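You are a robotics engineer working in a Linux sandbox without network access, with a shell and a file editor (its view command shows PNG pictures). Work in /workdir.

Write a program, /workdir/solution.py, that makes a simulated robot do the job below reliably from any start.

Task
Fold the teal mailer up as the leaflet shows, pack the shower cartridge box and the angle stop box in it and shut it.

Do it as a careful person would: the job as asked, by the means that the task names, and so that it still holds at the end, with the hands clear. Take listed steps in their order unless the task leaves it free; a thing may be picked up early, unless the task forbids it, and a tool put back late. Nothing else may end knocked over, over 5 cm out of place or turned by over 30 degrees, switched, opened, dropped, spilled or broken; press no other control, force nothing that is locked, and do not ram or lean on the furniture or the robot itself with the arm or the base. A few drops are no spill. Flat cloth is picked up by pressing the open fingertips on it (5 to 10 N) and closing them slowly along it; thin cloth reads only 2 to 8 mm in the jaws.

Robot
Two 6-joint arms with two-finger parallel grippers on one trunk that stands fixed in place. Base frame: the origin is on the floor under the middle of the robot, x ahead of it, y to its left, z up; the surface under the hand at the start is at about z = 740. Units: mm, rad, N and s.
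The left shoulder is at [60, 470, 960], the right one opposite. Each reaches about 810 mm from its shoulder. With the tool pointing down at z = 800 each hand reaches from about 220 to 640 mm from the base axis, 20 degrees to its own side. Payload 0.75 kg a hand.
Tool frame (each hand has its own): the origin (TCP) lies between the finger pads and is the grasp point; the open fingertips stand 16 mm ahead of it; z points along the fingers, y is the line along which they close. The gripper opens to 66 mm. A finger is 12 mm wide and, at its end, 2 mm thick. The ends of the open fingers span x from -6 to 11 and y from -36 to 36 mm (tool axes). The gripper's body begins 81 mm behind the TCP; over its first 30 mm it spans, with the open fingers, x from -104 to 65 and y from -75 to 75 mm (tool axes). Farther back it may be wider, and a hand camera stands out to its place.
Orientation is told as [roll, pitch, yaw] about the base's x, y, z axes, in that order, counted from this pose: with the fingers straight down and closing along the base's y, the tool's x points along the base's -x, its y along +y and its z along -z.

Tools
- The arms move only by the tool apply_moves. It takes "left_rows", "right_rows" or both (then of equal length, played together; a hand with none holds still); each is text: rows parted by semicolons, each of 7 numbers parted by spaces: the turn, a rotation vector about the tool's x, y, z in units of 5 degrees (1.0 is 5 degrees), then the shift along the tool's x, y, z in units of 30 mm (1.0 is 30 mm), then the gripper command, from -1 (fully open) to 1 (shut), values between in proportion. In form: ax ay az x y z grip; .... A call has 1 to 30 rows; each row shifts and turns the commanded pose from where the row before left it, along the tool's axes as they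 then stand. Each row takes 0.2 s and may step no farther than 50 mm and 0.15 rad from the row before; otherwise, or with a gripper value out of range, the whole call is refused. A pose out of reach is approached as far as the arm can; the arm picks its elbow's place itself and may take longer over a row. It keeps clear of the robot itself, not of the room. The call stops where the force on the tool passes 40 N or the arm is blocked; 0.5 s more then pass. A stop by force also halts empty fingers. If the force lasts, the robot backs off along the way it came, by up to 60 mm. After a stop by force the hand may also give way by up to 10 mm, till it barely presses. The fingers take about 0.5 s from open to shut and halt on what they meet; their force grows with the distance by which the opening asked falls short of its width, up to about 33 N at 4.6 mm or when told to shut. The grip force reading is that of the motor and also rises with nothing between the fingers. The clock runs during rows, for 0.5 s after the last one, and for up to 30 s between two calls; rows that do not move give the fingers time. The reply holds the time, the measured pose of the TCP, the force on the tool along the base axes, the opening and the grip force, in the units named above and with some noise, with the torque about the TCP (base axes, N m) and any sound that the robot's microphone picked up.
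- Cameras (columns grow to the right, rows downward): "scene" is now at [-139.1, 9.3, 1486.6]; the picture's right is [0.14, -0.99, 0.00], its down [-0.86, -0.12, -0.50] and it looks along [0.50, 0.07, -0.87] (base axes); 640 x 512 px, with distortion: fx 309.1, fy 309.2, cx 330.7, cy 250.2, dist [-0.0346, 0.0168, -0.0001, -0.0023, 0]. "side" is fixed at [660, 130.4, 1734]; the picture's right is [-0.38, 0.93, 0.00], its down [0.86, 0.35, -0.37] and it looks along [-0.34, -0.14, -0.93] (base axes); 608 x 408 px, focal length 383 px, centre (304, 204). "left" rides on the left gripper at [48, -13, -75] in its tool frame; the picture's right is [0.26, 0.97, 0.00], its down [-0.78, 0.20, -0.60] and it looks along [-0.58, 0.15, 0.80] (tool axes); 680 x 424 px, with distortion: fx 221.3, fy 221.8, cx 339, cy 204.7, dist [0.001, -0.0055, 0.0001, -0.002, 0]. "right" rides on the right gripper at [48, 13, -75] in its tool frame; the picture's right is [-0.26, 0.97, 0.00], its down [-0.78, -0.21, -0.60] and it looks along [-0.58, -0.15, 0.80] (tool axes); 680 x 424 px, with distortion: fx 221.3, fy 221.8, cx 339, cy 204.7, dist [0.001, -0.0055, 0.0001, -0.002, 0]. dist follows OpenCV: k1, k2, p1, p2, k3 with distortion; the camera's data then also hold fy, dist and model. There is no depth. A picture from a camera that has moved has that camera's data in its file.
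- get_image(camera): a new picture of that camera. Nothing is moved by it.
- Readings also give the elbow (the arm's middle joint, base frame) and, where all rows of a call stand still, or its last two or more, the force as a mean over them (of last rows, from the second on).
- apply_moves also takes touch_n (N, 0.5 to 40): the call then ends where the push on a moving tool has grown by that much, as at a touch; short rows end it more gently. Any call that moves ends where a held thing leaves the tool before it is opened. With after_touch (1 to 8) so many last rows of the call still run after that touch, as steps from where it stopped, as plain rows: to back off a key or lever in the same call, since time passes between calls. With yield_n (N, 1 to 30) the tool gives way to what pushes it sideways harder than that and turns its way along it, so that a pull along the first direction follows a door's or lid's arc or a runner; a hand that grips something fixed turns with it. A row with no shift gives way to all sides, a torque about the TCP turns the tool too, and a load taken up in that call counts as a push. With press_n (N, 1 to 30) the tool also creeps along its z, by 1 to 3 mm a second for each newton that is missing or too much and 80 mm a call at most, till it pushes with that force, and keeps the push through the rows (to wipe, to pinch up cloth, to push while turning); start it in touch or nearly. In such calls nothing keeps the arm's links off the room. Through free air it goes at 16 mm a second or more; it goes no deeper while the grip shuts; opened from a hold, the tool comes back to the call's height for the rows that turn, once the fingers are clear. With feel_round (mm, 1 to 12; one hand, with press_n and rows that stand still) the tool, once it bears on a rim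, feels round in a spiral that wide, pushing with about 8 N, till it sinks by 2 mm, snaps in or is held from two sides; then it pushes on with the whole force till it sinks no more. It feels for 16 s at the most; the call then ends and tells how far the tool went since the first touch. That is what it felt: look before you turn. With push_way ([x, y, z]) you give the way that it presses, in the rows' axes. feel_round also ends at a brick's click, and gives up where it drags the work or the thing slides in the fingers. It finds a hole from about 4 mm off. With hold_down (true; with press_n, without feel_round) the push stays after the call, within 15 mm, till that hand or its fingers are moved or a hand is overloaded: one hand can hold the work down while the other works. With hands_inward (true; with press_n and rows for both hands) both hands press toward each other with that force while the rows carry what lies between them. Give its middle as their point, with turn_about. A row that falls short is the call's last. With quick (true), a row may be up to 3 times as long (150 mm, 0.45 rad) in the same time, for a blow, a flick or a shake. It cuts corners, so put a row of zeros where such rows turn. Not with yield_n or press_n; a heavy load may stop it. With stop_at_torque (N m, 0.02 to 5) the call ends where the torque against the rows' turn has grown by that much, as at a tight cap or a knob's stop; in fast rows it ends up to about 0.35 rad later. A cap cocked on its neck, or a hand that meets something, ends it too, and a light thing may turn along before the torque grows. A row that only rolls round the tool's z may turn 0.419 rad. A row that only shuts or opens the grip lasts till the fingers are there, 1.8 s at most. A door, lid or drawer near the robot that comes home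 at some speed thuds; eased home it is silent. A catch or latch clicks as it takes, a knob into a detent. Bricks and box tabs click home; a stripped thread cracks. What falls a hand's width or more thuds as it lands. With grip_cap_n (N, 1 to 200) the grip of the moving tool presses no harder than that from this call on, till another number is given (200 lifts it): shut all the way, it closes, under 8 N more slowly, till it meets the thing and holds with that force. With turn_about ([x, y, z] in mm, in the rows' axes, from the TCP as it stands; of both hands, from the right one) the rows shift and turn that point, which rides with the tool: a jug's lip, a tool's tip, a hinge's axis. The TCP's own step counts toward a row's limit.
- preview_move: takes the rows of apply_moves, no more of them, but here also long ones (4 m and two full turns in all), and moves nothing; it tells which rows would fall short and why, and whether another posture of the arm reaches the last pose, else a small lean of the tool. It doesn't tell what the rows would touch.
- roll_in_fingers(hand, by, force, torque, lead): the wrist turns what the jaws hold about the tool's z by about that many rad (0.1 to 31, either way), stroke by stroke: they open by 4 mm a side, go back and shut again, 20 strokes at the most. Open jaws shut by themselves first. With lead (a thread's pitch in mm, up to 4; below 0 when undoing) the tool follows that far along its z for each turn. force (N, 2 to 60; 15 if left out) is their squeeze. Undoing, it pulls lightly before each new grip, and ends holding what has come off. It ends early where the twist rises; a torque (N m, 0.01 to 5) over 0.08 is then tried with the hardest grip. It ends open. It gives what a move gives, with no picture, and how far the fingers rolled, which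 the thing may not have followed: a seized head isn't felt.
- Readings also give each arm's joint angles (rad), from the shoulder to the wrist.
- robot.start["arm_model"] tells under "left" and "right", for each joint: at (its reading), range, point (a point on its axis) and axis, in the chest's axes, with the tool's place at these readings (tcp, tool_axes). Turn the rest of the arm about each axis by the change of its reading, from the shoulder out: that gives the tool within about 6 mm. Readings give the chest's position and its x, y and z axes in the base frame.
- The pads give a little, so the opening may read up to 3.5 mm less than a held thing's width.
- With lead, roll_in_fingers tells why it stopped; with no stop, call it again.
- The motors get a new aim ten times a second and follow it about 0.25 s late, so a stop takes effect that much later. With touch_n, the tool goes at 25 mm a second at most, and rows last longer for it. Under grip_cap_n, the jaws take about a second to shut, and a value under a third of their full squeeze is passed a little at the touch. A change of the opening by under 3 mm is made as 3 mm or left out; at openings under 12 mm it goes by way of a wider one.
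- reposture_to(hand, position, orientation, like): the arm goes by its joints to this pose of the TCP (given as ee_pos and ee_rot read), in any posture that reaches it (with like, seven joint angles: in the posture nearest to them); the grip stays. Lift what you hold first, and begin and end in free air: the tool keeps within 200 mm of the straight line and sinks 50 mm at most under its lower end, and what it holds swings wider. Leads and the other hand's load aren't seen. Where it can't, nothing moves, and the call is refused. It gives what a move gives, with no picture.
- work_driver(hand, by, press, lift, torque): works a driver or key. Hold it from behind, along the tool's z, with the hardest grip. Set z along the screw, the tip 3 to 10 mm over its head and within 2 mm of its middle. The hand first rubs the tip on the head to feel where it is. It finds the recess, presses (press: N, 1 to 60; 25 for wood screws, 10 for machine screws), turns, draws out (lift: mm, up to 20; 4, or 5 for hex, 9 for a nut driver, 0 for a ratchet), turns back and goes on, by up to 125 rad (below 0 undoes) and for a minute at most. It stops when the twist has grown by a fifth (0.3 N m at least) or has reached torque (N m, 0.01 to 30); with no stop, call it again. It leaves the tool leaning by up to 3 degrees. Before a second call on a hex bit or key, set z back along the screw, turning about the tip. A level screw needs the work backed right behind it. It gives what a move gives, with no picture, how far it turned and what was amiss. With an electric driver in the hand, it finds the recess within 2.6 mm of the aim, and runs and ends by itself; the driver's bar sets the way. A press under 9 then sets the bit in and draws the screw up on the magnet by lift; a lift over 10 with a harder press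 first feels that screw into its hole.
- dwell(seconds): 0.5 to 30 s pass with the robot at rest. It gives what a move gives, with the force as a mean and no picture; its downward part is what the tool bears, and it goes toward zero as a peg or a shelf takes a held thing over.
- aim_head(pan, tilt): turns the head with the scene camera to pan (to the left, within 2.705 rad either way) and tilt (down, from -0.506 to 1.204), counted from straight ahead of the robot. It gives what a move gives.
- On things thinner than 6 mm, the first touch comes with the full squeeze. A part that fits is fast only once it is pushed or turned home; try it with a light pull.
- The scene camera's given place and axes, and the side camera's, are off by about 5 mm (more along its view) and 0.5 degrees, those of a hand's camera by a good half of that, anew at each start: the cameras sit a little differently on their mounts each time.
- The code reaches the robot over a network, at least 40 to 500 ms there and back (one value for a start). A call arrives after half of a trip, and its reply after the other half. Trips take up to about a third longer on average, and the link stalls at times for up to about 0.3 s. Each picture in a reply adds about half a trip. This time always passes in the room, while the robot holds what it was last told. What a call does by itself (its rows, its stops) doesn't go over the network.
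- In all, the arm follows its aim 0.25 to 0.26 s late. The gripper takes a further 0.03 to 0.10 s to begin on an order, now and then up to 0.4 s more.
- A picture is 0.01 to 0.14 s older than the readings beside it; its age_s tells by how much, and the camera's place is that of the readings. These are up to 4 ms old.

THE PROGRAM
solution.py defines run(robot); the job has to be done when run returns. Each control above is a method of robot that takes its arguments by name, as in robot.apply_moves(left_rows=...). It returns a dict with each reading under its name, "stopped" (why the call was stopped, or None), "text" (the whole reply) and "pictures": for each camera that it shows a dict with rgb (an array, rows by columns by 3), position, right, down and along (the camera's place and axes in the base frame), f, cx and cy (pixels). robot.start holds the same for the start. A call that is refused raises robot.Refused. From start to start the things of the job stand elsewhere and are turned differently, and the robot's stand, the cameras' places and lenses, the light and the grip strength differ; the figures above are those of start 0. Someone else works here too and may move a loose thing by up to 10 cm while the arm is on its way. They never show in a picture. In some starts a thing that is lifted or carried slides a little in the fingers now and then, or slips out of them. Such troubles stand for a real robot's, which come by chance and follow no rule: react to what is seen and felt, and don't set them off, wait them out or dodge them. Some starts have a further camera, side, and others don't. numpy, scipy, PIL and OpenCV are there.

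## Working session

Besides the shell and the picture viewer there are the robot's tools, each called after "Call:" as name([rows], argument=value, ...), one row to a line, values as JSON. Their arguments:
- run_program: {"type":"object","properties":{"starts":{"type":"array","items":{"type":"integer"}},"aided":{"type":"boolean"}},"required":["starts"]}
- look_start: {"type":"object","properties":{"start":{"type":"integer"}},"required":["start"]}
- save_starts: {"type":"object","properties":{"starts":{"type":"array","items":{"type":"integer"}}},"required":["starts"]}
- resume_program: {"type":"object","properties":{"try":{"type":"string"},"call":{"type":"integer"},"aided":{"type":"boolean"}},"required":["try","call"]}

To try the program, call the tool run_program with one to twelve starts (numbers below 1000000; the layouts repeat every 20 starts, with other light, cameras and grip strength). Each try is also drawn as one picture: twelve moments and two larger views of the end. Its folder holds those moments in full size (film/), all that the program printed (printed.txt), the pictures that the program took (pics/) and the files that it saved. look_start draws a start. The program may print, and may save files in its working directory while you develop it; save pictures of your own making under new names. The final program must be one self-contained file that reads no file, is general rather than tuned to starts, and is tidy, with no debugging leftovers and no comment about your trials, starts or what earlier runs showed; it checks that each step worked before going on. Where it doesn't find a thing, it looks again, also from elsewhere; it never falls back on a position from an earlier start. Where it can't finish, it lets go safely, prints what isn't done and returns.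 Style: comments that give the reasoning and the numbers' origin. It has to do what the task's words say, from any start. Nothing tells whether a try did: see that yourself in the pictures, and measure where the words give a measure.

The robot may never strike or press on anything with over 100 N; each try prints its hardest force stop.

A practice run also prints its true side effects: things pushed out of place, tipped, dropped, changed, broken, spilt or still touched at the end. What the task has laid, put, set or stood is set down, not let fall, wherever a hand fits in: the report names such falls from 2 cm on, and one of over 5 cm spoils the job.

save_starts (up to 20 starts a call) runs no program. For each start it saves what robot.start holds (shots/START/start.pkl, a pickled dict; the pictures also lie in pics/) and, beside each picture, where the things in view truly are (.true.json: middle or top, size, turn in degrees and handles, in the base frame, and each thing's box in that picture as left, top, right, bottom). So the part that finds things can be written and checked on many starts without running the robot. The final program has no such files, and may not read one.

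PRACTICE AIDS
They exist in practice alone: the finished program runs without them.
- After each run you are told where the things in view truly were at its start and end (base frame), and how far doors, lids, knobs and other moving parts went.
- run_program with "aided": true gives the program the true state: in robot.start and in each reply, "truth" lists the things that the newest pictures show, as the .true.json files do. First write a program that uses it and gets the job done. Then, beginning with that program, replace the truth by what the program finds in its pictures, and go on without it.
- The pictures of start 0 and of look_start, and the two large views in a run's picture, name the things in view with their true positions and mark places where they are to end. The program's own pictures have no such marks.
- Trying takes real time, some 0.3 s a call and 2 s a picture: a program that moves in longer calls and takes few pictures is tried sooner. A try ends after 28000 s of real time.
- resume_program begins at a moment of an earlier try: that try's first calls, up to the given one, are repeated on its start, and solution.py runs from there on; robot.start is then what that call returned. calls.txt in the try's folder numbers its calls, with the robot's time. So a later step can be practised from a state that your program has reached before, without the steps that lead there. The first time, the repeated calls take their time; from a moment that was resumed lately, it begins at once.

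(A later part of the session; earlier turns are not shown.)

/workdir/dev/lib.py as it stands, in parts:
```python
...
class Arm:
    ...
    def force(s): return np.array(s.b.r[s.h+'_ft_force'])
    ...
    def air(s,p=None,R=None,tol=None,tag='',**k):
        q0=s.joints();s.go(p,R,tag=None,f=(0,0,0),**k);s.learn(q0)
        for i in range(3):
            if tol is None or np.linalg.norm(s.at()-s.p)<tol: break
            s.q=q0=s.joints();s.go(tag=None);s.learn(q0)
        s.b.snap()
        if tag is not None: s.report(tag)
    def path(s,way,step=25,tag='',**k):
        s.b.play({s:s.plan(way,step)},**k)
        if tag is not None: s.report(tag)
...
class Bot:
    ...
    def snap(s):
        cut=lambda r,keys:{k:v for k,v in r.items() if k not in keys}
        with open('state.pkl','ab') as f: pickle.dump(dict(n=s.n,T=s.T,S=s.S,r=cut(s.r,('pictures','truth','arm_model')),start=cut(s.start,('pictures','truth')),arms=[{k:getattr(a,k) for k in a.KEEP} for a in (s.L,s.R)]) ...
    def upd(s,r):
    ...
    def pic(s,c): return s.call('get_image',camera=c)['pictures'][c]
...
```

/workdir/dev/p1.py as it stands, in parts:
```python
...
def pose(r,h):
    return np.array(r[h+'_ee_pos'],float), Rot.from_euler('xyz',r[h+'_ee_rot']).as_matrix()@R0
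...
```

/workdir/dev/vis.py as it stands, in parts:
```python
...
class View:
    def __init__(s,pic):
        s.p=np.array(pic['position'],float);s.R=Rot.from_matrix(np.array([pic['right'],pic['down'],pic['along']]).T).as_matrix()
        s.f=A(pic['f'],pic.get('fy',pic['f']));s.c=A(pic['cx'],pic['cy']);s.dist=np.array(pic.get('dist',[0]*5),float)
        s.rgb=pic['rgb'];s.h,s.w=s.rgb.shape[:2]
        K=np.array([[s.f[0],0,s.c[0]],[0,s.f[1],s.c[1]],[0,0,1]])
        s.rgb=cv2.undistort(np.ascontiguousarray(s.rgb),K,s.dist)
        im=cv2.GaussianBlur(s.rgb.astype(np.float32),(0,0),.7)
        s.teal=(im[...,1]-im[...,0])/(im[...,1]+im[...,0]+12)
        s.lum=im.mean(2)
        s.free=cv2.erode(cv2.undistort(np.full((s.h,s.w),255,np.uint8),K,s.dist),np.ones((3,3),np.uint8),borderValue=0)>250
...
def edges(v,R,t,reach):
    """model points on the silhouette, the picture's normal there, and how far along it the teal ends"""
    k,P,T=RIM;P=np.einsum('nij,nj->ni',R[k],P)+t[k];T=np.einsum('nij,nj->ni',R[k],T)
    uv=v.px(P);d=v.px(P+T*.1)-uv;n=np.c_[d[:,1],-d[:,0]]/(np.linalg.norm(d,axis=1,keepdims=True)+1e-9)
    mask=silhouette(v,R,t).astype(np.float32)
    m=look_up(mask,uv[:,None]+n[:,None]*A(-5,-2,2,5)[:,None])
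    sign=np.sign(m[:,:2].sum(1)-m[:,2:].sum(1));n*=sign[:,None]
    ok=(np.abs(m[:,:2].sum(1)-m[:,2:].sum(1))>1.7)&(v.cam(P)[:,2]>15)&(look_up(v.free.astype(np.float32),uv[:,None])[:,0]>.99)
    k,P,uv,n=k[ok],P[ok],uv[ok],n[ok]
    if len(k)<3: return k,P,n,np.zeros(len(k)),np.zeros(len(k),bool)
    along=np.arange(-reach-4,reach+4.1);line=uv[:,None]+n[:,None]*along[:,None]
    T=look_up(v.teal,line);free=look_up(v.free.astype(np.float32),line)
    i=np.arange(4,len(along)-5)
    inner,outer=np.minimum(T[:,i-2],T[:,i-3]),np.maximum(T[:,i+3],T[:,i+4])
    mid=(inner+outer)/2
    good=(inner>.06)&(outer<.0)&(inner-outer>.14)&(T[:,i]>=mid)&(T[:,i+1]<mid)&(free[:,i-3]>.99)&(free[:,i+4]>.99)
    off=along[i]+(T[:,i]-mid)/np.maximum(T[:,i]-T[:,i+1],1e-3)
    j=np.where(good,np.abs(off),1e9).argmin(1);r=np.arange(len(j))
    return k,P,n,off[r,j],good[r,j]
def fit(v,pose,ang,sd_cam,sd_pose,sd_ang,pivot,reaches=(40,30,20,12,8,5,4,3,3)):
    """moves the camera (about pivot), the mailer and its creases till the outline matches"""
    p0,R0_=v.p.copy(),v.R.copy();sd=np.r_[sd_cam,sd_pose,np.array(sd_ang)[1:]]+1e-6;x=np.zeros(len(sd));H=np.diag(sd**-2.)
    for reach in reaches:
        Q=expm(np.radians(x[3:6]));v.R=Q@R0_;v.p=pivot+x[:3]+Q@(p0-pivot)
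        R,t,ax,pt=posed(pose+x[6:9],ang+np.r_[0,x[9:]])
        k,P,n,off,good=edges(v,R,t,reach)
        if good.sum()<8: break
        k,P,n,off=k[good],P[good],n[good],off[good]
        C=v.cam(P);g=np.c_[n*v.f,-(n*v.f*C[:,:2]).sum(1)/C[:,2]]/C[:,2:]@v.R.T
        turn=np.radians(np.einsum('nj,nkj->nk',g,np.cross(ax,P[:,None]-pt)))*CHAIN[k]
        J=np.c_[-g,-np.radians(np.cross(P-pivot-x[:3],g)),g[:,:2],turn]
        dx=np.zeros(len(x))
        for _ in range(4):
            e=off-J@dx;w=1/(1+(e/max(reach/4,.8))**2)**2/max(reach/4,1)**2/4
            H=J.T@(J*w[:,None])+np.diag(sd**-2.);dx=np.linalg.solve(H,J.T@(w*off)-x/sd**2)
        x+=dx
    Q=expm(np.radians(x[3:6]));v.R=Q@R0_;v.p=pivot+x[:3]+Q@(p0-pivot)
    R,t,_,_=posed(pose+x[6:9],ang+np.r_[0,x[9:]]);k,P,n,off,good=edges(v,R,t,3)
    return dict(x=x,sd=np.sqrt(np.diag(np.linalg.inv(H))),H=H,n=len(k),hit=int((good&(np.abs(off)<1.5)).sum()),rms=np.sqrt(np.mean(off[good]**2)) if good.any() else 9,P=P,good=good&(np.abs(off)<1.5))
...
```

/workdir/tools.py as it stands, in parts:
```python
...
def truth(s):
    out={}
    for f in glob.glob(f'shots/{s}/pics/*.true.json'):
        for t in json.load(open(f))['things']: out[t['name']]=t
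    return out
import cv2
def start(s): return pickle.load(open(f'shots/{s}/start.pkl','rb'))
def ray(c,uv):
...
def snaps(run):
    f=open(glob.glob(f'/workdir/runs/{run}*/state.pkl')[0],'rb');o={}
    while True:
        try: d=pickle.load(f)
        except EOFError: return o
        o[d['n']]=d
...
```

```bash
cd /workdir; mkdir -p old; cp dev/lib.py old/lib1.py; mv dev/p?.py dev/kin.py old/; cp dev/vis.py old/vis1.py; mv dev/cal.py old/
cat > dev/a_math.py <<'E'
import cv2
import numpy as np
from scipy.spatial.transform import Rotation

EX, EY, EZ = np.eye(3)
TABLE = 740.0


class Trouble(Exception):
    """A step did not work out."""


class OutOfReach(Trouble):
    """The arm cannot take a pose, or not smoothly."""


def vec(*a):
    return np.array(a, float)


def unit(v):
    return np.asarray(v, float) / np.linalg.norm(v)


def sind(a):
    return np.sin(np.radians(a))


def cosd(a):
    return np.cos(np.radians(a))


def wrap(a, period=360):
    return (a + period / 2) % period - period / 2


def expm(v):
    return cv2.Rodrigues(np.array(v, float))[0]


def logm(R):
    return Rotation.from_matrix(R).as_rotvec()


def rot(axis, degrees):
    return expm(unit(axis) * np.radians(degrees))


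def heading(degrees):
    return vec(cosd(degrees), sind(degrees), 0)


def frame(z, y):
    """Tool axes with the fingers along z, closing as nearly along y as can be."""
    z = unit(z)
    y = unit(y - z * (y @ z))
    return np.c_[np.cross(y, z), y, z]


def slant(way, dip, up):
    """Fingers along the level direction `way`, dipped by `dip` degrees, one above the other.

    up = 1 puts the tool's +y on top, -1 its -y.
    """
    return frame(way * cosd(dip) - EZ * sind(dip), up * (way * sind(dip) + EZ * cosd(dip)))

E
cat > dev/b_model.py <<'E'

# ------------------------------------------------------------------ the mailer's shape
# Its own axes: x along the long side, y from the front wall toward the lid, z up, the
# origin under the middle of the floor. The outline is that of the flat blank, in mm.
CARD = 3.0


def both_halves(half):
    return half + [(-x, y) for x, y in half[::-1]]


def strip(x0, x1, y):
    return [(x0, -y), (x1, -y), (x1, y), (x0, y)]


EAR = [(90, 53.2), (132, 54), (136.2, 58.5), (136.2, 84.5), (113, 98.5), (90, 100.5)]
WING = [(82, 105.5), (97, 112), (109.5, 124.7), (122.8, 148), (122.8, 181.2), (82, 195.8)]
# name: the panel it hangs on, a point of its crease, the way out from there, its outline
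PANELS = {
    'floor': (None, (0, 0), (1, 0), strip(-93.3, 93.3, 51.5)),
    'front': ('floor', (0, -51.5), (0, -1), both_halves([(11, -102), (90, -102), (90, -51.5)])),
    'back': ('floor', (0, 51.5), (0, 1), both_halves([(90, 51.5), (90, 102.6)])),
    'lid': ('back', (0, 102.6), (0, 1), both_halves([(82, 102.6), (82, 202.1)])),
    'tuck': ('lid', (0, 202.1), (0, 1),
             both_halves([(76.5, 202.1), (76.5, 224), (74.7, 234), (67, 244), (55, 247)])),
}
END = {1: ' right', -1: ' left'}
for _side, _end in END.items():
    for _name, _parent, _x, _outline in (
            ('front ear', 'front', 90, [(x, -y) for x, y in EAR]),
            ('back ear', 'back', 90, EAR),
            ('wing', 'lid', 82, WING),
            ('outer', 'floor', 93.3, strip(93.3, 144.3, 52.7)),
            ('rim', 'outer' + _end, 144.3, strip(144.3, 151.1, 48.5)),
            ('inner', 'rim' + _end, 151.1, [(151.1, -48.5), (199.8, -45.8), (199.8, 45.8), (151.1, 48.5)])):
        PANELS[_name + _end] = (_parent, (_side * _x, 0), (_side, 0), [(_side * x, y) for x, y in _outline])
INDEX = {name: i for i, name in enumerate(PANELS)}
CORNERS = [np.array([(x, y, z) for x, y in panel[3] for z in (0, CARD)]) for panel in PANELS.values()]
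# CARRIED[i, j]: panel i moves when crease j turns
CARRIED = np.eye(len(PANELS), dtype=bool)
for _name, _panel in PANELS.items():
    if _panel[0]:
        CARRIED[INDEX[_name]] |= CARRIED[INDEX[_panel[0]]]


def outline_samples(spacing=4.0):
    """Panel, place and direction of points along both faces' outlines."""
    found = []
    for i, (_, _, _, outline) in enumerate(PANELS.values()):
        outline = np.array(outline, float)
        for a, b in zip(outline, np.roll(outline, -1, 0)):
            n = max(1, int(np.linalg.norm(b - a) / spacing))
            found += [(i, *(a + (b - a) * (k + 0.5) / n), z, *unit(b - a), 0) for k in range(n) for z in (0, CARD)]
    found = np.array(found)
    # The thumb notch takes 22 mm out of the front wall's edge.
    found = found[(np.abs(found[:, 1]) > 12) | (found[:, 2] > -100)]
    return found[:, 0].astype(int), found[:, 1:4], found[:, 4:]


SAMPLES = outline_samples()


def place_panels(x, y, angles):
    """Rotation, shift, crease axis and crease point of each panel; angles[0] is the yaw."""
    R, t, axes = [rot(EZ, angles[0])], [vec(x, y, TABLE)], [EZ]
    points = [t[0]]
    for (parent, crease, out, _), angle in zip(list(PANELS.values())[1:], angles[1:]):
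        j, crease, axis = INDEX[parent], vec(*crease, CARD / 2), vec(out[1], -out[0], 0)
        turn = rot(axis, angle)
        axes.append(R[j] @ axis)
        points.append(t[j] + R[j] @ crease)
        t.append(t[j] + R[j] @ (crease - turn @ crease))
        R.append(R[j] @ turn)
    return np.array(R), np.array(t), np.array(axes), np.array(points)

E
cat > dev/c_arm.py <<'E'

# ------------------------------------------------------------------ the arms
JOINTS = [0, 1, 3, 4, 5, 6]  # the third of the seven readings belongs to no joint
# Measured on the arms: how stiff each joint's motor is (N mm/rad), and by how much (rad)
# friction keeps it short of its aim.
STIFFNESS = vec(80, 230, 220, 50, 90, 15) * 1000
STICKING = vec(0.004, 0.0115, 0.0085, 0.004, 0.0035, 0.006)
OPEN = 66.0
TIP = vec(3, 0, 16)  # middle of the shut fingertips, in tool axes
# The finger on the +y side with the jaws shut: a pyramid from the tip to the knuckle, then a post.
FINGER = np.array([(-3, 0, 16), (9, 0, 16), (-3, 2.5, 16), (9, 2.5, 16), (-21, 7, -58), (29, 6, -52),
                   (29, 20, -52), (24, 27, -60), (-21, 26, -60), (-21, 8, -81), (19, 8, -81),
                   (19, 30, -81), (-21, 30, -81)], float)


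class Kinematics:
    def __init__(self, start, hand):
        model, chest = start['arm_model'][hand], np.array(start['chest position'], float)
        self.at = np.array(model['at'])[JOINTS]
        self.low, self.high = np.array(model['range'])[JOINTS].T
        self.points = np.array(model['point'], float)[JOINTS] + chest
        self.axes = np.array([unit(model['axis'][j]) for j in JOINTS])
        self.tcp = np.array(model['tcp']) + chest
        self.tool = Rotation.from_matrix(np.array(model['tool_axes']).T).as_matrix()

    def forward(self, q):
        """The TCP, the tool's axes, and each joint's axis and a point on it."""
        R, t, axes, points = np.eye(3), np.zeros(3), [], []
        for axis, point, turn in zip(self.axes, self.points, q - self.at):
            axes.append(R @ axis)
            points.append(R @ point + t)
            Q = expm(axis * turn)
            t, R = t + R @ (point - Q @ point), R @ Q
        return R @ self.tcp + t, R @ self.tool, np.array(axes), np.array(points)

    def inverse(self, p, R, q):
        """Joint angles near q for a pose, and what is left (mm; turns count at the hand's length)."""
        q = np.array(q, float)
        for _ in range(60):
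            now, Q, axes, points = self.forward(q)
            error = np.r_[p - now, logm(R @ Q.T) * 200]
            if np.abs(error).max() < 0.01:
                break
            J = np.r_[np.cross(axes, now - points).T, axes.T * 200]
            step = np.linalg.solve(J.T @ J + np.eye(6) * min(100, error @ error * 0.01 + 1e-3), J.T @ error)
            q += step * min(1, 0.3 / np.abs(step).max())
        return q, np.abs(error).max()

    def allows(self, q):
        return bool(((q > self.low + 0.1) & (q < self.high - 0.1)).all())


class Arm:
    """One arm, steered by the true pose (p, R) of a working point `tip` on the tool.

    The motors get that pose's joint angles, less the encoders' offsets that the cameras
    have shown, plus what friction will swallow, plus what it takes to press with `force`.
    """

    def __init__(self, bot, hand):
        self.bot, self.hand = bot, hand
        self.side = -1 if hand == 'left' else 1  # the arm reaches in along side * y
        self.kin = Kinematics(bot.reading, hand)
        self.offsets = np.zeros(6)
        self.tip, self.opening = TIP, OPEN
        # Per joint: a steady lag and the friction's band, learnt from moves through the air.
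        self.lag = np.c_[np.zeros(6), STICKING]
        self.lag_cov = np.tile(np.diag([0.003 ** 2, 0.002 ** 2]), (6, 1, 1))
        self.restart()

    def read_pose(self):
        r = self.bot.reading
        turn = Rotation.from_euler('xyz', r[self.hand + '_ee_rot']).as_matrix()
        return np.array(r[self.hand + '_ee_pos'], float), turn @ np.diag([-1.0, 1, -1])

    def read_joints(self, pose=None):
        near = np.array(self.bot.reading[self.hand + '_joint angles'])[JOINTS]
        return self.kin.inverse(*(pose or self.read_pose()), near)[0]

    def true_pose(self):
        return self.kin.forward(self.read_joints() + self.offsets)[:2]

    def where(self):
        p, R = self.true_pose()
        return p + R @ self.tip

    def gap(self):
        return self.bot.reading[self.hand + '_opening']

    def felt(self):
        return np.array(self.bot.reading[self.hand + '_ft_force'], float)

    def from_here(self):
        """Plan on from where the hand has got to, not from where it was sent."""
        self.q, self.p, self.R = self.read_joints(), self.where(), self.true_pose()[1]

    def restart(self):
        """After a stop the robot takes the measured pose as its command."""
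        self.from_here()
        self.sent, self.aim = self.read_pose(), self.q.copy()
        self.force, self.lean, self.give = np.zeros(3), np.zeros(6), np.zeros(6)

    def work_with(self, tip):
        self.p, self.tip = self.p + self.R @ (tip - self.tip), tip

    def row(self, p, R):
        """The text of the row that takes the command to this pose."""
        p0, R0 = self.sent
        self.sent = p, R
        grip = np.clip(1 - 2 * self.opening / OPEN, -1, 1)
        return ' '.join('%.5f' % v for v in np.r_[np.degrees(logm(R0.T @ R)) / 5, R0.T @ (p - p0) / 30, grip])

    def solve(self, p, R, near):
        q, left = self.kin.inverse(p - R @ self.tip, R, near + self.offsets)
        if left > 0.5 or not self.kin.allows(q - self.offsets):
            raise OutOfReach(f'the {self.hand} hand cannot reach {np.round(p)}')
        return q - self.offsets

    def rows(self, way):
        """Rows through the waypoints: dicts that may hold p, R, opening, force, step (mm a row), n (rows)."""
        before, rows = dict(self.__dict__), []
        try:
            for point in way:
                p0, R0, f0 = self.p, self.R, self.force
                p1, R1, f1 = point.get('p', p0), point.get('R', R0), point.get('force', f0)
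                self.opening = point.get('opening', self.opening)
                turn = logm(R0.T @ R1)
                n = int(np.ceil(max(point.get('n', 1), np.linalg.norm(p1 - p0) / point.get('step', 25),
                                    np.linalg.norm(turn) / 0.1) - 1e-6))
                for t in np.arange(1, n + 1) / n:
                    rows.append(self.row_to(p0 + (p1 - p0) * t, R0 @ expm(turn * t), f0 + (f1 - f0) * t))
                self.p, self.R, self.force = p1, R1, f1
        except OutOfReach:
            self.__dict__.update(before)
            raise
        return rows

    def row_to(self, p, R, force):
        q = self.solve(p, R, self.q)
        if np.abs(q - self.q).max() > 0.35:
            raise OutOfReach(f'the {self.hand} wrist would whip round at {np.round(p)}')
        _, _, axes, points = self.kin.forward(q + self.offsets)
        give = np.cross(axes, p - points) @ force / STIFFNESS
        # Friction acts against the way a joint last went; it flips within a milliradian.
        self.lean = np.clip(self.lean + (q - self.q + 0.3 * (give - self.give)) / 0.001, -1, 1)
        self.lag_cov = self.lag_cov + np.diag([np.abs(q - self.q).max() * 0.006 ** 2, 0])
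        self.q, self.give = q, give
        self.aim = q + self.lag[:, 0] + self.lean * self.lag[:, 1] + give
        return self.row(*self.kin.forward(self.aim)[:2])

    def learn(self, q_before):
        """Kalman step for each joint that has just slid to rest in free air."""
        q = self.read_joints()
        for j in range(6):
            if abs(q[j] - q_before[j]) > 0.003 and abs(self.lean[j]) == 1:
                h, P = vec(1, self.lean[j]), self.lag_cov[j]
                gain = P @ h / (h @ P @ h + 0.002 ** 2)
                self.lag[j] += gain * (self.aim[j] - q[j] - h @ self.lag[j])
                P -= np.outer(gain, h @ P)

    def follow(self, way, **options):
        return self.bot.play({self: way}, **options)

    def go(self, **point):
        return self.follow([point])

    def fly(self, way, within=None):
        """Follow the way through free air; with `within`, nudge until that near its end."""
        self.bot.fly({self: way}, within)

    def swing_way(self, p, R, **point):
        """Waypoints that turn all joints evenly, which no wrist singularity can upset."""
        q0, q1 = self.q, self.solve(p, R, self.q)
        n = int(np.abs(q1 - q0).max() / 0.06) + 1
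        poses = [self.kin.forward(q0 + (q1 - q0) * i / n + self.offsets)[:2] for i in range(1, n + 1)]
        return [dict(point, p=tcp + Q @ self.tip, R=Q, step=36) for tcp, Q in poses]

    def fingers(self):
        """Corner points of both fingers in the base frame."""
        p, R = self.true_pose()
        return [p + ((FINGER + EY * self.gap() / 2) * vec(1, s, 1)) @ R.T for s in (1, -1)]

E
cat > dev/d_sight.py <<'E'

# ------------------------------------------------------------------ seeing
def look_up(image, uv):
    return cv2.remap(image, uv[..., 0].astype(np.float32), uv[..., 1].astype(np.float32), cv2.INTER_LINEAR)


def camera_pose(picture):
    axes = np.array([picture['right'], picture['down'], picture['along']], float).T
    return np.array(picture['position'], float), Rotation.from_matrix(axes).as_matrix()


class View:
    """A picture freed of lens distortion, with its camera's pose."""

    def __init__(self, camera, picture):
        self.camera = camera
        self.given = self.p, self.R = camera_pose(picture)
        self.f, self.c = vec(picture['f'], picture.get('fy', picture['f'])), vec(picture['cx'], picture['cy'])
        K = np.array([[self.f[0], 0, self.c[0]], [0, self.f[1], self.c[1]], [0, 0, 1]])
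        dist = np.array(picture.get('dist', np.zeros(5)), float)
        self.rgb = cv2.undistort(np.ascontiguousarray(picture['rgb'], np.uint8), K, dist)
        self.shape = self.rgb.shape[:2]
        inside = cv2.undistort(np.full(self.shape, 255, np.uint8), K, dist)
        self.usable = (cv2.erode(inside, np.ones((3, 3), np.uint8), borderValue=0) > 250).astype(np.float32)
        self.soft = cv2.GaussianBlur(self.rgb.astype(np.float32), (0, 0), 0.7)
        red, green = self.soft[..., 0], self.soft[..., 1]
        # About +0.3 on the card, -0.2 on wood and 0 on the robot, in light and in shade.
        self.teal = (green - red) / (green + red + 12)

    def local(self, P):
        return (P - self.p) @ self.R

    def pixel(self, P):
        Q = self.local(P)
        return Q[..., :2] / np.maximum(Q[..., 2:], 5) * self.f + self.c

    def at_height(self, uv, z):
        rays = np.c_[(np.reshape(uv, (-1, 2)) - self.c) / self.f, np.ones(np.size(uv) // 2)] @ self.R.T
        return self.p + rays * (z - self.p[2]) / rays[:, 2:]

    def cover(self, bodies):
        """Mask of the pixels that these convex bodies cover."""
        mask, near = np.zeros(self.shape, np.uint8), 8
        for corners in bodies:
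            Q = self.local(corners)
            behind, ahead = Q[Q[:, 2] < near, None], Q[None, Q[:, 2] >= near]
            if ahead.size:
                cut = behind + (ahead - behind) * (near - behind[..., 2:]) / (ahead - behind)[..., 2:]
                Q = np.r_[ahead[0], cut.reshape(-1, 3)]
                outline = cv2.convexHull(((Q[:, :2] / Q[:, 2:] * self.f + self.c) * 16).astype(np.int32))
                cv2.fillConvexPoly(mask, outline, 1, cv2.LINE_8, 4)
        return mask

    def ignore(self, bodies, margin):
        self.usable[cv2.dilate(self.cover(bodies), np.ones((2 * margin + 1,) * 2, np.uint8)) > 0] = 0

    def silhouette(self, R, t):
        """Samples on the posed mailer's silhouette: panel, place, pixel and outward normal."""
        panel, P, along = SAMPLES
        P, along = np.einsum('nij,nj->ni', R[panel], P) + t[panel], np.einsum('nij,nj->ni', R[panel], along)
        uv = self.pixel(P)
        d = self.pixel(P + along * 0.1) - uv
        normal = np.c_[d[:, 1], -d[:, 0]] / (np.linalg.norm(d, axis=1, keepdims=True) + 1e-9)
        mask = self.cover([c @ Q.T + p for c, Q, p in zip(CORNERS, R, t)]).astype(np.float32)
        drop = look_up(mask, uv[:, None] + normal[:, None] * vec(-4, -2, 2, 4)[:, None]) @ vec(1, 1, -1, -1)
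        keep = (np.abs(drop) > 1.7) & (self.local(P)[:, 2] > 15) & (look_up(self.usable, uv[:, None])[:, 0] > 0.99)
        return panel[keep], P[keep], uv[keep], (normal * np.sign(drop)[:, None])[keep]

    def edge_offsets(self, uv, normal, reach):
        """How far along each normal the nearest end of the teal lies (nan if none within reach)."""
        if not len(uv):
            return np.zeros(0)
        steps = np.arange(-reach - 4, reach + 5.0)
        line = uv[:, None] + normal[:, None] * steps[:, None]
        teal, usable = look_up(self.teal, line), look_up(self.usable, line) > 0.99
        i = np.arange(4, len(steps) - 5)
        inner, outer = np.minimum(teal[:, i - 2], teal[:, i - 3]), np.maximum(teal[:, i + 3], teal[:, i + 4])
        half = (inner + outer) / 2
        edge = ((inner > 0.06) & (outer < 0) & (inner - outer > 0.14) & (teal[:, i] >= half)
                & (teal[:, i + 1] < half) & usable[:, i - 3] & usable[:, i + 4])
        offset = np.where(edge, steps[i] + (teal[:, i] - half) / np.maximum(teal[:, i] - teal[:, i + 1], 1e-3), 1e9)
        offset = offset[np.arange(len(uv)), np.abs(offset).argmin(1)]
        return np.where(offset < 1e8, offset, np.nan)


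class Sight:
    """A Kalman filter over all that the pictures tell.

    Its state (mm, degrees): per arm six encoder offsets and the hand camera's error on its
    mount; the head camera's error; the mailer's x, y, yaw and its sixteen crease angles.
    """
    FIRST = {'left': 0, 'right': 12, 'scene': 24}
    XY, ANGLES = 30, 32

    def __init__(self, bot):
        self.bot = bot
        # The maker's figures: tips 2 to 6 degrees off, mostly at the wrist; the head camera
        # 5 mm and 0.5 degrees off, a hand camera a good half of that.
        arm = [1, 0.6, 0.6, 3, 2, 2] + [3] * 3 + [0.3] * 3
        self.x = np.zeros(self.ANGLES + len(PANELS))
        self.P = np.diag(np.r_[arm, arm, [6] * 3, [0.5] * 3, [0.01] * (2 + len(PANELS))] ** 2)
        self.mounts = {}
        for arm in bot.arms:
            (p, R), (cp, cR) = arm.read_pose(), camera_pose(bot.reading['pictures'][arm.hand])
            self.mounts[arm.hand] = R.T @ (cp - p), R.T @ cR

    # --- the mailer as now believed
    def centre(self):
        return vec(*self.x[self.XY:self.ANGLES], TABLE)

    def yaw(self):
        return self.x[self.ANGLES]

    def axes(self):
        return rot(EZ, self.yaw()).T

    def point(self, x, y, z):
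        return self.centre() + vec(x, y, z) @ self.axes()

    def angle(self, panel):
        return self.x[self.ANGLES + INDEX[panel]]

    def panels(self, x=None):
        x = self.x if x is None else x
        return place_panels(x[self.XY], x[self.XY + 1], x[self.ANGLES:])

    def reset(self, i, value, spread):
        self.P[i, :] = self.P[:, i] = 0
        self.x[i], self.P[i, i] = value, spread ** 2

    def expect(self, panel, angle, spread):
        self.reset(self.ANGLES + INDEX[panel], angle, spread)

    def expect_place(self, p, yaw, mm, degrees):
        self.reset(self.XY, p[0], mm)
        self.reset(self.XY + 1, p[1], mm)
        self.expect('floor', yaw, degrees)

    def loosen(self, mm, degrees):
        i = np.arange(self.XY, self.ANGLES + 1)
        self.P[i, i] += vec(mm, mm, degrees) ** 2

    # --- pictures
    def view(self, camera):
        view = View(camera, self.bot.picture(camera))
        if camera != 'scene':
            shift, turn = self.mounts[camera]
            tool = view.R @ turn.T
            view.joints = self.bot.arm(camera).read_joints((view.p - tool @ shift, tool))
        self.aim(view, self.x)
        for arm in self.bot.arms:
            view.ignore(arm.fingers(), 8 if arm.hand == camera else 3)
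        return view

    def aim(self, view, x):
        """Pose the view's camera for state x; returns how its shift and turn (rad) follow x."""
        i, B = self.FIRST[view.camera], np.zeros((6, len(x)))
        if view.camera == 'scene':
            tool, (p, R) = np.eye(3), view.given
        else:
            tcp, tool, axes, points = self.bot.arm(view.camera).kin.forward(view.joints + np.radians(x[i:i + 6]))
            shift, turn = self.mounts[view.camera]
            p, R = tcp + tool @ shift, tool @ turn
            B[:, i:i + 6] = np.radians(np.r_[np.cross(axes, p - points).T, axes.T])
            i += 6
        view.p, view.R = p + tool @ x[i:i + 3], expm(tool @ np.radians(x[i + 3:i + 6])) @ R
        B[:3, i:i + 3], B[3:, i + 3:i + 6] = tool, np.radians(tool)
        return B

    def match(self, view, x, reach):
        """Offsets (px) from the model's silhouette to the teal's edge, and how they follow x."""
        B = self.aim(view, x)
        R, t, axes, points = self.panels(x)
        panel, P, uv, normal = view.silhouette(R, t)
        offset = view.edge_offsets(uv, normal, reach)
        C, n = view.local(P), normal * view.f
        pull = np.c_[n, -(n * C[:, :2]).sum(1) / C[:, 2]] / C[:, 2:] @ view.R.T
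        J = -np.c_[pull, np.cross(P - view.p, pull)] @ B
        J[:, self.XY:self.ANGLES] = pull[:, :2]
        J[:, self.ANGLES:] = np.radians(np.einsum('nj,nkj->nk', pull, np.cross(axes, P[:, None] - points))) * CARRIED[panel]
        return offset, J, uv, panel

    def fit(self, views, x, reaches):
        """Robust Gauss-Newton from x, with a shrinking search; returns state, information, fitting share."""
        prior = information = np.linalg.inv(self.P)
        for reach in reaches:
            found = [self.match(view, x, reach) for view in views]
            offset, J = np.concatenate([f[0] for f in found]), np.concatenate([f[1] for f in found])
            offset, J = offset[np.isfinite(offset)], J[np.isfinite(offset)]
            step, scale = np.zeros(len(x)), max(reach / 4, 1)
            for _ in range(4):
                # Neighbouring samples err alike, so four of them count as one.
                weight = 1 / (1 + ((offset - J @ step) / scale) ** 2) ** 2 / scale ** 2 / 4
                information = J.T @ (J * weight[:, None]) + prior
                step = np.linalg.solve(information, J.T @ (weight * offset) + prior @ (self.x - x))
            x = x + step
        offset = np.concatenate([self.match(view, x, 3)[0] for view in views])
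        hits = int((np.abs(offset) < 1.5).sum())
        return x, information, hits, hits / max(len(offset), 1)

    def update(self, views, tries=1, share=0.5):
        """Take the views in, if the model comes to fit that share of their silhouettes."""
        spread = np.linalg.cholesky(self.P)
        best, random = None, np.random.default_rng(0)
        for i in range(tries):
            start = self.x + (spread @ random.normal(size=len(self.x)) if i else 0)
            x, information, hits, fitting = self.fit(views, start, (30, 20, 12, 8, 5, 4, 3, 3))
            score = hits * fitting - (x - self.x) @ np.linalg.solve(self.P, x - self.x)
            if best is None or score > best[0]:
                best = score, x, information, hits, fitting
            if fitting > 0.85:
                break
        _, x, information, hits, fitting = best
        self.bot.debug_fit(views, x, hits, fitting)
        good = fitting >= share and hits >= 40
        if good:
            self.x, self.P = x, np.linalg.inv(information)
            self.P = (self.P + self.P.T) / 2
            for arm in self.bot.arms:
                i = self.FIRST[arm.hand]
                arm.offsets = np.radians(x[i:i + 6])
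        for view in views:
            self.aim(view, self.x)
        return good

    def look(self, *cameras, **options):
        return self.update([self.view(camera) for camera in cameras], **options)

    def find_blank(self):
        """Search the head camera's picture, seen from above, for the flat blank at any yaw."""
        view, cell = self.view('scene'), 4.0
        xs, ys = np.arange(-40, 900, cell), np.arange(-600, 600, cell)
        grid = np.stack(np.broadcast_arrays(xs[:, None], ys[None], TABLE + CARD), -1)
        teal = np.clip(look_up(view.teal, view.pixel(grid)), -0.15, 0.15)
        best, half = (-np.inf,), 66  # the blank reaches 257 mm from its origin
        for yaw in range(0, 360, 4):
            shape = np.zeros((2 * half + 1,) * 2, np.uint8)
            for corners in CORNERS:
                cells = (corners @ rot(EZ, yaw).T)[:, 1::-1] / cell + half
                cv2.fillConvexPoly(shape, cv2.convexHull((cells * 16).astype(np.int32)), 1, cv2.LINE_8, 4)
            # Teal inside counts for it, teal in a band around it against it.
            template = 2.0 * shape - cv2.dilate(shape, np.ones((9, 9), np.uint8))
            _, score, _, (j, i) = cv2.minMaxLoc(cv2.matchTemplate(teal, template.astype(np.float32), cv2.TM_CCORR))
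            best = max(best, (score, xs[i + half], ys[j + half], yaw))
        self.expect_place(best[1:3], best[3], 15, 4)
        return self.update([view], share=0.4)

E
cat > dev/e_bot.py <<'E'

# ------------------------------------------------------------------ the robot as a whole
class Bot:
    def __init__(self, robot):
        self.robot, self.reading = robot, robot.start
        self.arms = self.left, self.right = Arm(self, 'left'), Arm(self, 'right')
        self.sight = Sight(self)

    def arm(self, hand):
        return self.left if hand == 'left' else self.right

    def call(self, control, **arguments):
        reply = getattr(self.robot, control)(**arguments)
        if 'left_ee_pos' in reply:
            self.reading = reply
        return reply

    def picture(self, camera):
        return self.call('get_image', camera=camera)['pictures'][camera]

    def play(self, ways, **options):
        """Take each arm along its way, together. False if the robot stopped short."""
        before = {arm: dict(arm.__dict__) for arm in ways}
        try:
            rows = {arm: arm.rows(way) for arm, way in ways.items()}
        except OutOfReach:
            for arm in ways:
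                arm.__dict__.update(before[arm])
            raise
        count = max(map(len, rows.values()))
        for arm in rows:
            rows[arm] += [arm.row(*arm.sent)] * (count - len(rows[arm]))
        for i in range(0, count, 30):
            reply = self.call('apply_moves', **{arm.hand + '_rows': ';'.join(rows[arm][i:i + 30]) for arm in rows}, **options)
            if reply['stopped'] or 'short' in reply['text']:
                for arm in rows:
                    arm.restart()
                return False
        return True

    def fly(self, ways, within=None):
        for _ in range(4):
            before = {arm: arm.read_joints() for arm in ways}
            if not self.play({arm: [dict(way[0], force=np.zeros(3))] + way[1:] for arm, way in ways.items()}):
                raise Trouble('a hand met something on its way')
            for arm in ways:
                arm.learn(before[arm])
            ways = {arm: [{}] for arm in ways if within and np.linalg.norm(arm.where() - arm.p) > within}
            if not ways:
                break
            for arm in ways:
                arm.q = arm.read_joints()

E
cat > dev/z_debug.py <<'E'

# ================= development only
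import pickle, base64
np.set_printoptions(precision=1, suppress=True, linewidth=200)
TN={'front wall':'front','back wall':'back','lid':'lid','tuck flap':'tuck'}
for _e in ('left','right'):
    TN.update({f'{_e} front ear':f'front ear {_e}',f'{_e} back ear':f'back ear {_e}',f'{_e} lid wing':f'wing {_e}',f'{_e} outer wall':f'outer {_e}',f'{_e} wall top':f'rim {_e}',f'{_e} inner wall':f'inner {_e}'})
def short(n): return ''.join(w[0] for w in n.split()) if ' ' in n else n
class DevBot(Job):
    def __init__(s,robot):
        s.n=0;s.T={};s.last={};s.S={};s.mark=None
        if 'SNAP' in globals():
            d=pickle.loads(base64.b64decode(SNAP));s.robot=robot
            s.__dict__.update(d['bot']);s.arms=s.left,s.right=Arm.__new__(Arm),Arm.__new__(Arm);s.sight=Sight.__new__(Sight)
            for o,v in zip((*s.arms,s.sight),d['parts']): o.__dict__.update(v);o.bot=s
            for a in s.arms: k=Kinematics.__new__(Kinematics);k.__dict__.update(a.kin);a.kin=k
        else: super().__init__(robot)
        s.upd(robot.start)
    def snap(s):
        bot={k:v for k,v in s.__dict__.items() if k not in('robot','arms','left','right','sight')}
        bot['reading']={k:v for k,v in s.reading.items() if k not in('pictures','truth','arm_model')}
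        parts=[{k:(v.__dict__ if k=='kin' else v) for k,v in o.__dict__.items() if k!='bot'} for o in (*s.arms,s.sight)]
        with open('state.pkl','ab') as f: pickle.dump(dict(n=s.n,bot=bot,parts=parts),f)
    def upd(s,r):
        for t in r.get('truth') or []: s.T[t['name']]=dict(t,n=s.n)
    def call(s,control,**k):
        s.n+=1;r=super().call(control,**k);s.upd(r)
        if r.get('stopped') or 'short' in r.get('text','') or s.extra(r): print('!!',s.n,control,r.get('stopped') or '',s.extra(r)[:300])
        return r
    def picture(s,camera):
        s.snap();pic=super().picture(camera)
        if 'DRY' not in globals():
            with open('v%03d_%s.pkl'%(s.n,camera),'wb') as f: pickle.dump(dict(pic,rgb=cv2.imencode('.png',np.ascontiguousarray(pic['rgb']))[1]),f)
        return pic
    def play(s,ways,**k):
        if 'DRY' in globals(): s.robot.bot=s
        return super().play(ways,**k)
    def extra(s,r):
        std=('time_s','left_','right_','chest','head pan','right joints','left joints','stopped in','stops so far')
        return ' | '.join(l for l in r.get('text','').split('\n') if l.strip() and not l.startswith(std)) if 'left_ee_pos' in r else ''
    def tang(s,name): return s.truth().get(name,0)
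    def truth(s): return {TN[k[12:]]:t['now'] for k,t in s.T.items() if k[12:] in TN}
    def tr(s,full=False):
        cur={short(k):round(v) for k,v in s.truth().items()};m=s.T.get('teal mailer');o=[]
        if m: cur['M']=(*m['centre'],m['yaw'],m['tilt'])
        for k,v in cur.items():
            if (full and v!=0) or s.last.get(k,0)!=v: o.append(f'{k}={v:.0f}' if k!='M' else 'M=(%.0f %.0f %.0f y%.0f t%.0f)'%v)
        s.last=cur;return ' '.join(o)
    def say(s,tag,*arms):
        Q=s.sight.axes();o=f'#{s.n} {tag}'
        for a in arms:
            p=a.where();o+=f" {a.hand[0]}{Q@(p-s.sight.centre())} e{Q@(p-a.p)} F{np.round(Q@a.felt()).astype(int)}"+(' w%.1f'%a.gap() if 1<a.gap()<64 else '')
        print(o,s.tr());s.snap()
    def debug_fit(s,views,x,hits,share):
        m=s.T.get('teal mailer');t=s.truth();o=''
        if m: o='d(%.1f %.1f %.1f)'%(x[30]-m['centre'][0],x[31]-m['centre'][1],wrap(x[32]-m['yaw']))
        o+=''.join(f' {short(k)}={x[32+INDEX[k]]:.0f}/{v:.0f}' for k,v in t.items() if abs(x[32+INDEX[k]]-v)>2.5)
        if s.S.get('verbose',1) or share<.6: print(f"   see#{s.n} {''.join(v.camera[0] for v in views)} {hits} {share:.2f} {o}")
        for v in views:
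            off,J,uv,_=s.sight.match(v,x,3);im=v.rgb.copy();im[v.usable<.5]//=2
            for p,e in zip(uv,off): cv2.circle(im,tuple(np.round(p).astype(int)),0 if v.camera=='scene' else 1,(255,255,0) if abs(e)<1.5 else (255,0,0),-1)
            cv2.imwrite('o%03d_%s.jpg'%(s.n,v.camera),im[::-1,::-1,::-1] if v.camera!='scene' else im[...,::-1])
    def adopt(s,spread=.5):
        for k,v in s.truth().items(): s.sight.expect(k,v,spread)
        m=s.T['teal mailer'];s.sight.expect_place(m['centre'],m['yaw'],spread,spread)
def run(robot):
    b=DevBot(robot)
    try: main(b)
    except Trouble as e: print('TROUBLE',e)
    finally: b.snap();print('END',b.n,b.tr(True))
E
cat > dev/f_job.py <<'E'

# ------------------------------------------------------------------ the job
class Job(Bot):
    def park(self, *arms):
        self.fly({arm: arm.swing_way(vec(330, -arm.side * 330, 960), slant(EY * arm.side, 80, arm.side), opening=OPEN)
                  for arm in arms})

    def calibrate(self):
        """Show each hand camera the flat blank from several sides, to learn the arm's errors."""
        middle = self.sight.point(0, 45, 0)
        spot = vec(np.clip(middle[0] - 50, 310, 390), np.clip(middle[1], -70, 70), TABLE)
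        for arm in self.arms:
            s, seen = arm.side, 0
            arm.work_with(TIP)
            # out to the side, forward, height, turn of the heading, dip, roll about the fingers
            for out, ahead, height, turn, dip, roll in (
                    (90, -10, 170, 0, 85, 0), (40, 0, 100, -35, 75, -40), (50, 20, 70, -50, 55, -75),
                    (110, 0, 70, -30, 40, 0), (60, 20, 60, 10, 45, 0), (20, 10, 60, 10, 65, 50),
                    (70, 0, 80, -20, 75, 85), (40, -20, 60, -10, 80, 20)):
                R = slant(heading(s * (90 + turn)), dip, s) @ rot(EZ, s * roll)
                try:
                    arm.fly(arm.swing_way(spot + vec(ahead, -s * out, height), R))
                except OutOfReach:
                    continue
                seen += self.sight.look(arm.hand, tries=12, share=0.65)
            arm.fly([dict(p=arm.p + 90 * EZ)])
            self.park(arm)
            if seen < 4:
                raise Trouble(f'the {arm.hand} camera does not make out the blank')

E
cat > mk.sh <<'E'
#!/bin/bash
# mk.sh dev/x.py [run call]   (x.py defines main(b))
cd /workdir; cat dev/[a-z]_*.py $1 > solution.py
if [ -n "$2" ]; then python3 - "$2" "$3" <<'PY' >> solution.py
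import sys,pickle,base64
sys.path.insert(0,'/workdir')
from tools import snaps
print('SNAP=%r'%base64.b64encode(pickle.dumps(snaps(sys.argv[1])[int(sys.argv[2])])))
PY
fi
python3 -m py_compile solution.py
E
cat > dry.py <<'E'
"""dry.py START [-v]: runs solution.py on an ideal robot; reports reach and clearances"""
import sys,os,io,contextlib,traceback,base64
sys.path.insert(0,'/workdir')
from tools import *
os.makedirs('/tmp/dry',exist_ok=True);os.chdir('/workdir')
sn=int(sys.argv[1]);st=start(sn);st['truth']=list(truth(sn).values())
G={'DRY':True};exec(compile(open('solution.py').read(),'solution.py','exec'),G);os.chdir('/tmp/dry')
if os.path.exists('state.pkl'): os.remove('state.pkl')
from scipy.spatial.transform import Rotation as Rot
R0=np.diag([-1.,1,-1])
def hull(w):
    o=[]
    for s in(-1,1):
        for z,r in((12,3),(2,5),(-12,8),(-28,11),(-46,14),(-66,16)): o.append((3,s*(w/2+r),z,r))
    for y in(-57,-28,0,28,57): o.append((0,y,-98,20))
    o+=[(-45,0,-112,22),(-80,0,-112,26),(35,0,-88,14),(48,0,-80,18),(0,0,-130,32),(0,0,-165,30),(0,0,-200,34)]
    return np.array(o,float)
def paneldist(c,R,t,poly):
    q=(c-t)@R;P=np.array(poly,np.float32)
    d=np.array([-cv2.pointPolygonTest(P,(float(a),float(b)),True) for a,b in q[:,:2]]).clip(0)
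    return np.hypot(d,(np.abs(q[:,2]-1.5)-1.5).clip(0))
def update(self,views,**k): return True
def find(self):
    m=truth(sn)['teal mailer'];self.expect_place(m['centre'],m['yaw'],1,1);return True
G['Sight'].update=update;G['Sight'].find_blank=find;G['Sight'].view=lambda s,c:s.bot.picture(c)
class Mock:
    class Refused(Exception): pass
    def __init__(s):
        s.start=st;s.r={k:v for k,v in st.items() if k not in('pictures','truth')};s.a={};s.n=0;d=None
        if 'SNAP' in G:
            d=pickle.loads(base64.b64decode(G['SNAP']));s.r=dict(d['bot']['reading']);s.start=s.r;s.n=d['n']
        for i,h in enumerate(('left','right')):
            s.a[h]=dict(p=np.array(s.r[h+'_ee_pos']),R=Rot.from_euler('xyz',s.r[h+'_ee_rot']).as_matrix()@R0,w=s.r[h+'_opening'],k=G['Kinematics'](st,h),q=np.array(s.r[h+'_joint angles'])[G['JOINTS']])
            if d: s.a[h].update(p=d['parts'][i]['sent'][0],R=d['parts'][i]['sent'][1])
            s.a[h]['qm']=s.a[h]['q'].copy()
    def apply_moves(s,**k):
        s.n+=1
        rows={h:[list(map(float,r.split())) for r in k[h+'_rows'].split(';')] for h in s.a if h+'_rows' in k}
        n=len(next(iter(rows.values())));worst={};PR,Pt,_,_=s.bot.sight.panels()
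        def note(k,v): worst[k]=min(worst.get(k,1e9),v)
        for i in range(n):
            C={}
            for h,a in s.a.items():
                arm=s.bot.arm(h)
                if h in rows:
                    r=np.array(rows[h][i])
                    if np.linalg.norm(r[:3])*np.radians(5)>.15 or np.linalg.norm(r[3:6])*30>50: print('REFUSED',s.n,r,file=sys.stderr)
                    a['p']=a['p']+a['R']@r[3:6]*30;a['R']=a['R']@G['expm'](np.radians(r[:3]*5));a['w']=33*(1-r[6])
                    q,e=a['k'].inverse(a['p'],a['R'],a['q'])
                    a['q']=q;q=q-arm.lag[:,0];a['qm']=np.clip(a['qm'],q-arm.lag[:,1],q+arm.lag[:,1])
                    if i==n-1 and arm.force.any(): a['qm']=arm.q.copy()
                a['m']=a['k'].forward(a['qm'])[:2]
                p,R,_,pt=a['k'].forward(a['qm']+arm.offsets);H=hull(a['w'])
                low=min((p+R@[0,y*a['w']/2,16])[2] for y in(-1,1));p=p+[0,0,max(0,740-low)]
                c=p+H[:,:3]@R.T
                link=np.array([pt[2]+(pt[4]-pt[2])*t for t in np.linspace(0,.9,7)])
                C[h]=(np.r_[c,link],np.r_[H[:,3],[35]*7])
                if h in rows:
                    c,r=C[h];big=r>15
                    note(h+' table',(c[big,2]-r[big]-740).min()+6)
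                    note(h+' deck',(np.hypot(np.maximum(c[:,0]-172,0),np.maximum(c[:,2]-835,0))-r).min())
                    note(h+' leaflet',(600+np.maximum(c[:,2]-740,0)*.3-c[:,0]-r).min())
                    note(h+' wrist',abs(np.degrees(a['q'][4])))
                    for nm,Q,t in zip(G['PANELS'],PR,Pt): note(h+' '+nm,(paneldist(c[big],Q,t,G['PANELS'][nm][3])-r[big]).min()+6)
            note('hands',(np.linalg.norm(C['left'][0][:,None]-C['right'][0],axis=2)-C['left'][1][:,None]-C['right'][1]).min())
        bad={k:int(v) for k,v in worst.items() if v<12}
        if bad: print('   ** CLOSE',s.n,[f.name+':%d'%f.lineno for f in traceback.extract_stack() if f.filename=='solution.py' and f.name not in('run','call','play','fly','follow','go')][-2:],bad,file=sys.stderr)
        s.r=dict(s.r,text='',stopped=None)
        for h,a in s.a.items():
            q=np.zeros(7);q[G['JOINTS']]=a['qm']
            s.r.update({h+'_ee_pos':a['m'][0],h+'_ee_rot':Rot.from_matrix(a['m'][1]@R0).as_euler('xyz'),h+'_opening':a['w'],h+'_joint angles':q})
        return s.r
    def dwell(s,**k): s.n+=1;return s.r
    def aim_head(s,**k): s.n+=1;return s.r
    def get_image(s,camera): s.n+=1;return dict(pictures={camera:st['pictures'].get(camera)})
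out=io.StringIO()
try:
    with contextlib.redirect_stdout(out if '-v' not in sys.argv else sys.stdout): G['run'](Mock())
    print('dry ok',[l for l in out.getvalue().split('\n') if l.startswith(('TROUBLE','END'))])
except Exception: print(out.getvalue()[-400:]);print(traceback.format_exc()[-900:])
E
cat > dev/x1.py <<'E'
def main(b):
    S=b.sight
    b.park(*b.arms);print(S.find_blank());b.calibrate()
    print(S.x[:30].reshape(-1,6),np.sqrt(np.diag(S.P))[:33].round(2).tolist());b.say('cal')
    X,Y,Z=S.axes()
    for a in b.arms:
        s=a.side
        for dip,w in((35,66),(60,66),(85,0)):
            a.work_with(TIP+vec(0,-s*(w/2+1.5),0))
            a.fly(a.swing_way(S.point(0,0,60),slant(EY*s,dip,s),opening=w))
            a.fly([dict(p=S.point(0,0,9))],within=1)
            b.say(f'above {dip}',a)
            a.follow([dict(p=S.point(0,0,3),force=-4*EZ,step=3)]);b.say('4N',a)
            a.follow([dict(force=-10*EZ,n=2)]);b.say('10N',a)
            a.follow([dict(force=-20*EZ,n=2)]);b.say('20N',a)
            a.fly([dict(n=2),dict(p=S.point(0,0,60))])
        b.park(a)
E
./mk.sh dev/x1.py; for s in 6 5 7 14; do python3 dry.py $s; done
```

```text
END 1 M=(391 -81 741 y-11 t0)

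Traceback (most recent call last):
  File "/workdir/dry.py", line 78, in <module>
    with contextlib.redirect_stdout(out if '-v' not in sys.argv else sys.stdout): G['run'](Mock())
                                                                                  ~~~~~~~~^^^^^^^^
  File "solution.py", line 721, in run
    try: main(b)
         ~~~~^^^
  File "solution.py", line 726, in main
    b.park(*b.arms);print(S.find_blank());b.calibrate()
                          ~~~~~~~~~~~~^^
  File "/workdir/dry.py", line 24, in find
    m=truth(sn)['teal mailer'];self.expect_place(m['centre'],m['yaw'],1,1);return True
      ~~~~~~~~~^^^^^^^^^^^^^^^
KeyError: 'teal mailer'

END 1 M=(402 -22 741 y-88 t0)

Traceback (most recent call last):
  File "/workdir/dry.py", line 78, in <module>
    with contextlib.redirect_stdout(out if '-v' not in sys.argv else sys.stdout): G['run'](Mock())
                                                                                  ~~~~~~~~^^^^^^^^
  File "solution.py", line 721, in run
    try: main(b)
         ~~~~^^^
  File "solution.py", line 726, in main
    b.park(*b.arms);print(S.find_blank());b.calibrate()
                          ~~~~~~~~~~~~^^
  File "/workdir/dry.py", line 24, in find
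    m=truth(sn)['teal mailer'];self.expect_place(m['centre'],m['yaw'],1,1);return True
      ~~~~~~~~~^^^^^^^^^^^^^^^
KeyError: 'teal mailer'

END 1 M=(490 40 741 y88 t0)

Traceback (most recent call last):
  File "/workdir/dry.py", line 78, in <module>
    with contextlib.redirect_stdout(out if '-v' not in sys.argv else sys.stdout): G['run'](Mock())
                                                                                  ~~~~~~~~^^^^^^^^
  File "solution.py", line 721, in run
    try: main(b)
         ~~~~^^^
  File "solution.py", line 726, in main
    b.park(*b.arms);print(S.find_blank());b.calibrate()
                          ~~~~~~~~~~~~^^
  File "/workdir/dry.py", line 24, in find
    m=truth(sn)['teal mailer'];self.expect_place(m['centre'],m['yaw'],1,1);return True
      ~~~~~~~~~^^^^^^^^^^^^^^^
KeyError: 'teal mailer'

END 1 M=(356 101 741 y138 t0)

Traceback (most recent call last):
  File "/workdir/dry.py", line 78, in <module>
    with contextlib.redirect_stdout(out if '-v' not in sys.argv else sys.stdout): G['run'](Mock())
                                                                                  ~~~~~~~~^^^^^^^^
  File "solution.py", line 721, in run
    try: main(b)
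         ~~~~^^^
  File "solution.py", line 726, in main
    b.park(*b.arms);print(S.find_blank());b.calibrate()
                          ~~~~~~~~~~~~^^
  File "/workdir/dry.py", line 24, in find
    m=truth(sn)['teal mailer'];self.expect_place(m['centre'],m['yaw'],1,1);return True
      ~~~~~~~~~^^^^^^^^^^^^^^^
KeyError: 'teal mailer'
```

```bash
cd /workdir; sed -i "s/    m=truth(sn)\['teal mailer'\];self/    m=self.bot.T['teal mailer'];self/" dry.py; sed -i "s#glob.glob(f'shots/#glob.glob(f'/workdir/shots/#; s#open(f'shots/#open(f'/workdir/shots/#" tools.py
for s in 6 5 7 14; do python3 dry.py $s; done
```

```text
dry ok ['TROUBLE the left hand cannot reach [370.  23. 867.]', 'END 11 M=(391 -81 741 y-11 t0)']
dry ok ['TROUBLE the left hand cannot reach [410.  40. 867.]', 'END 11 M=(402 -22 741 y-88 t0)']
dry ok ['TROUBLE the left hand cannot reach [330. 330. 960.]', 'END 12 M=(490 40 741 y88 t0)']
dry ok ['TROUBLE the left hand cannot reach [330. 330. 960.]', 'END 12 M=(356 101 741 y138 t0)']   ** CLOSE 8 ['main:726', 'calibrate:645'] {'left wrist': 0}
   ** CLOSE 8 ['main:726', 'calibrate:645'] {'left wrist': 0}
   ** CLOSE 6 ['main:726', 'calibrate:645'] {'left wrist': 10}
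   ** CLOSE 8 ['main:726', 'calibrate:645'] {'left wrist': 0}
   ** CLOSE 6 ['main:726', 'calibrate:645'] {'left wrist': 9}
   ** CLOSE 8 ['main:726', 'calibrate:645'] {'left wrist': 0}
```

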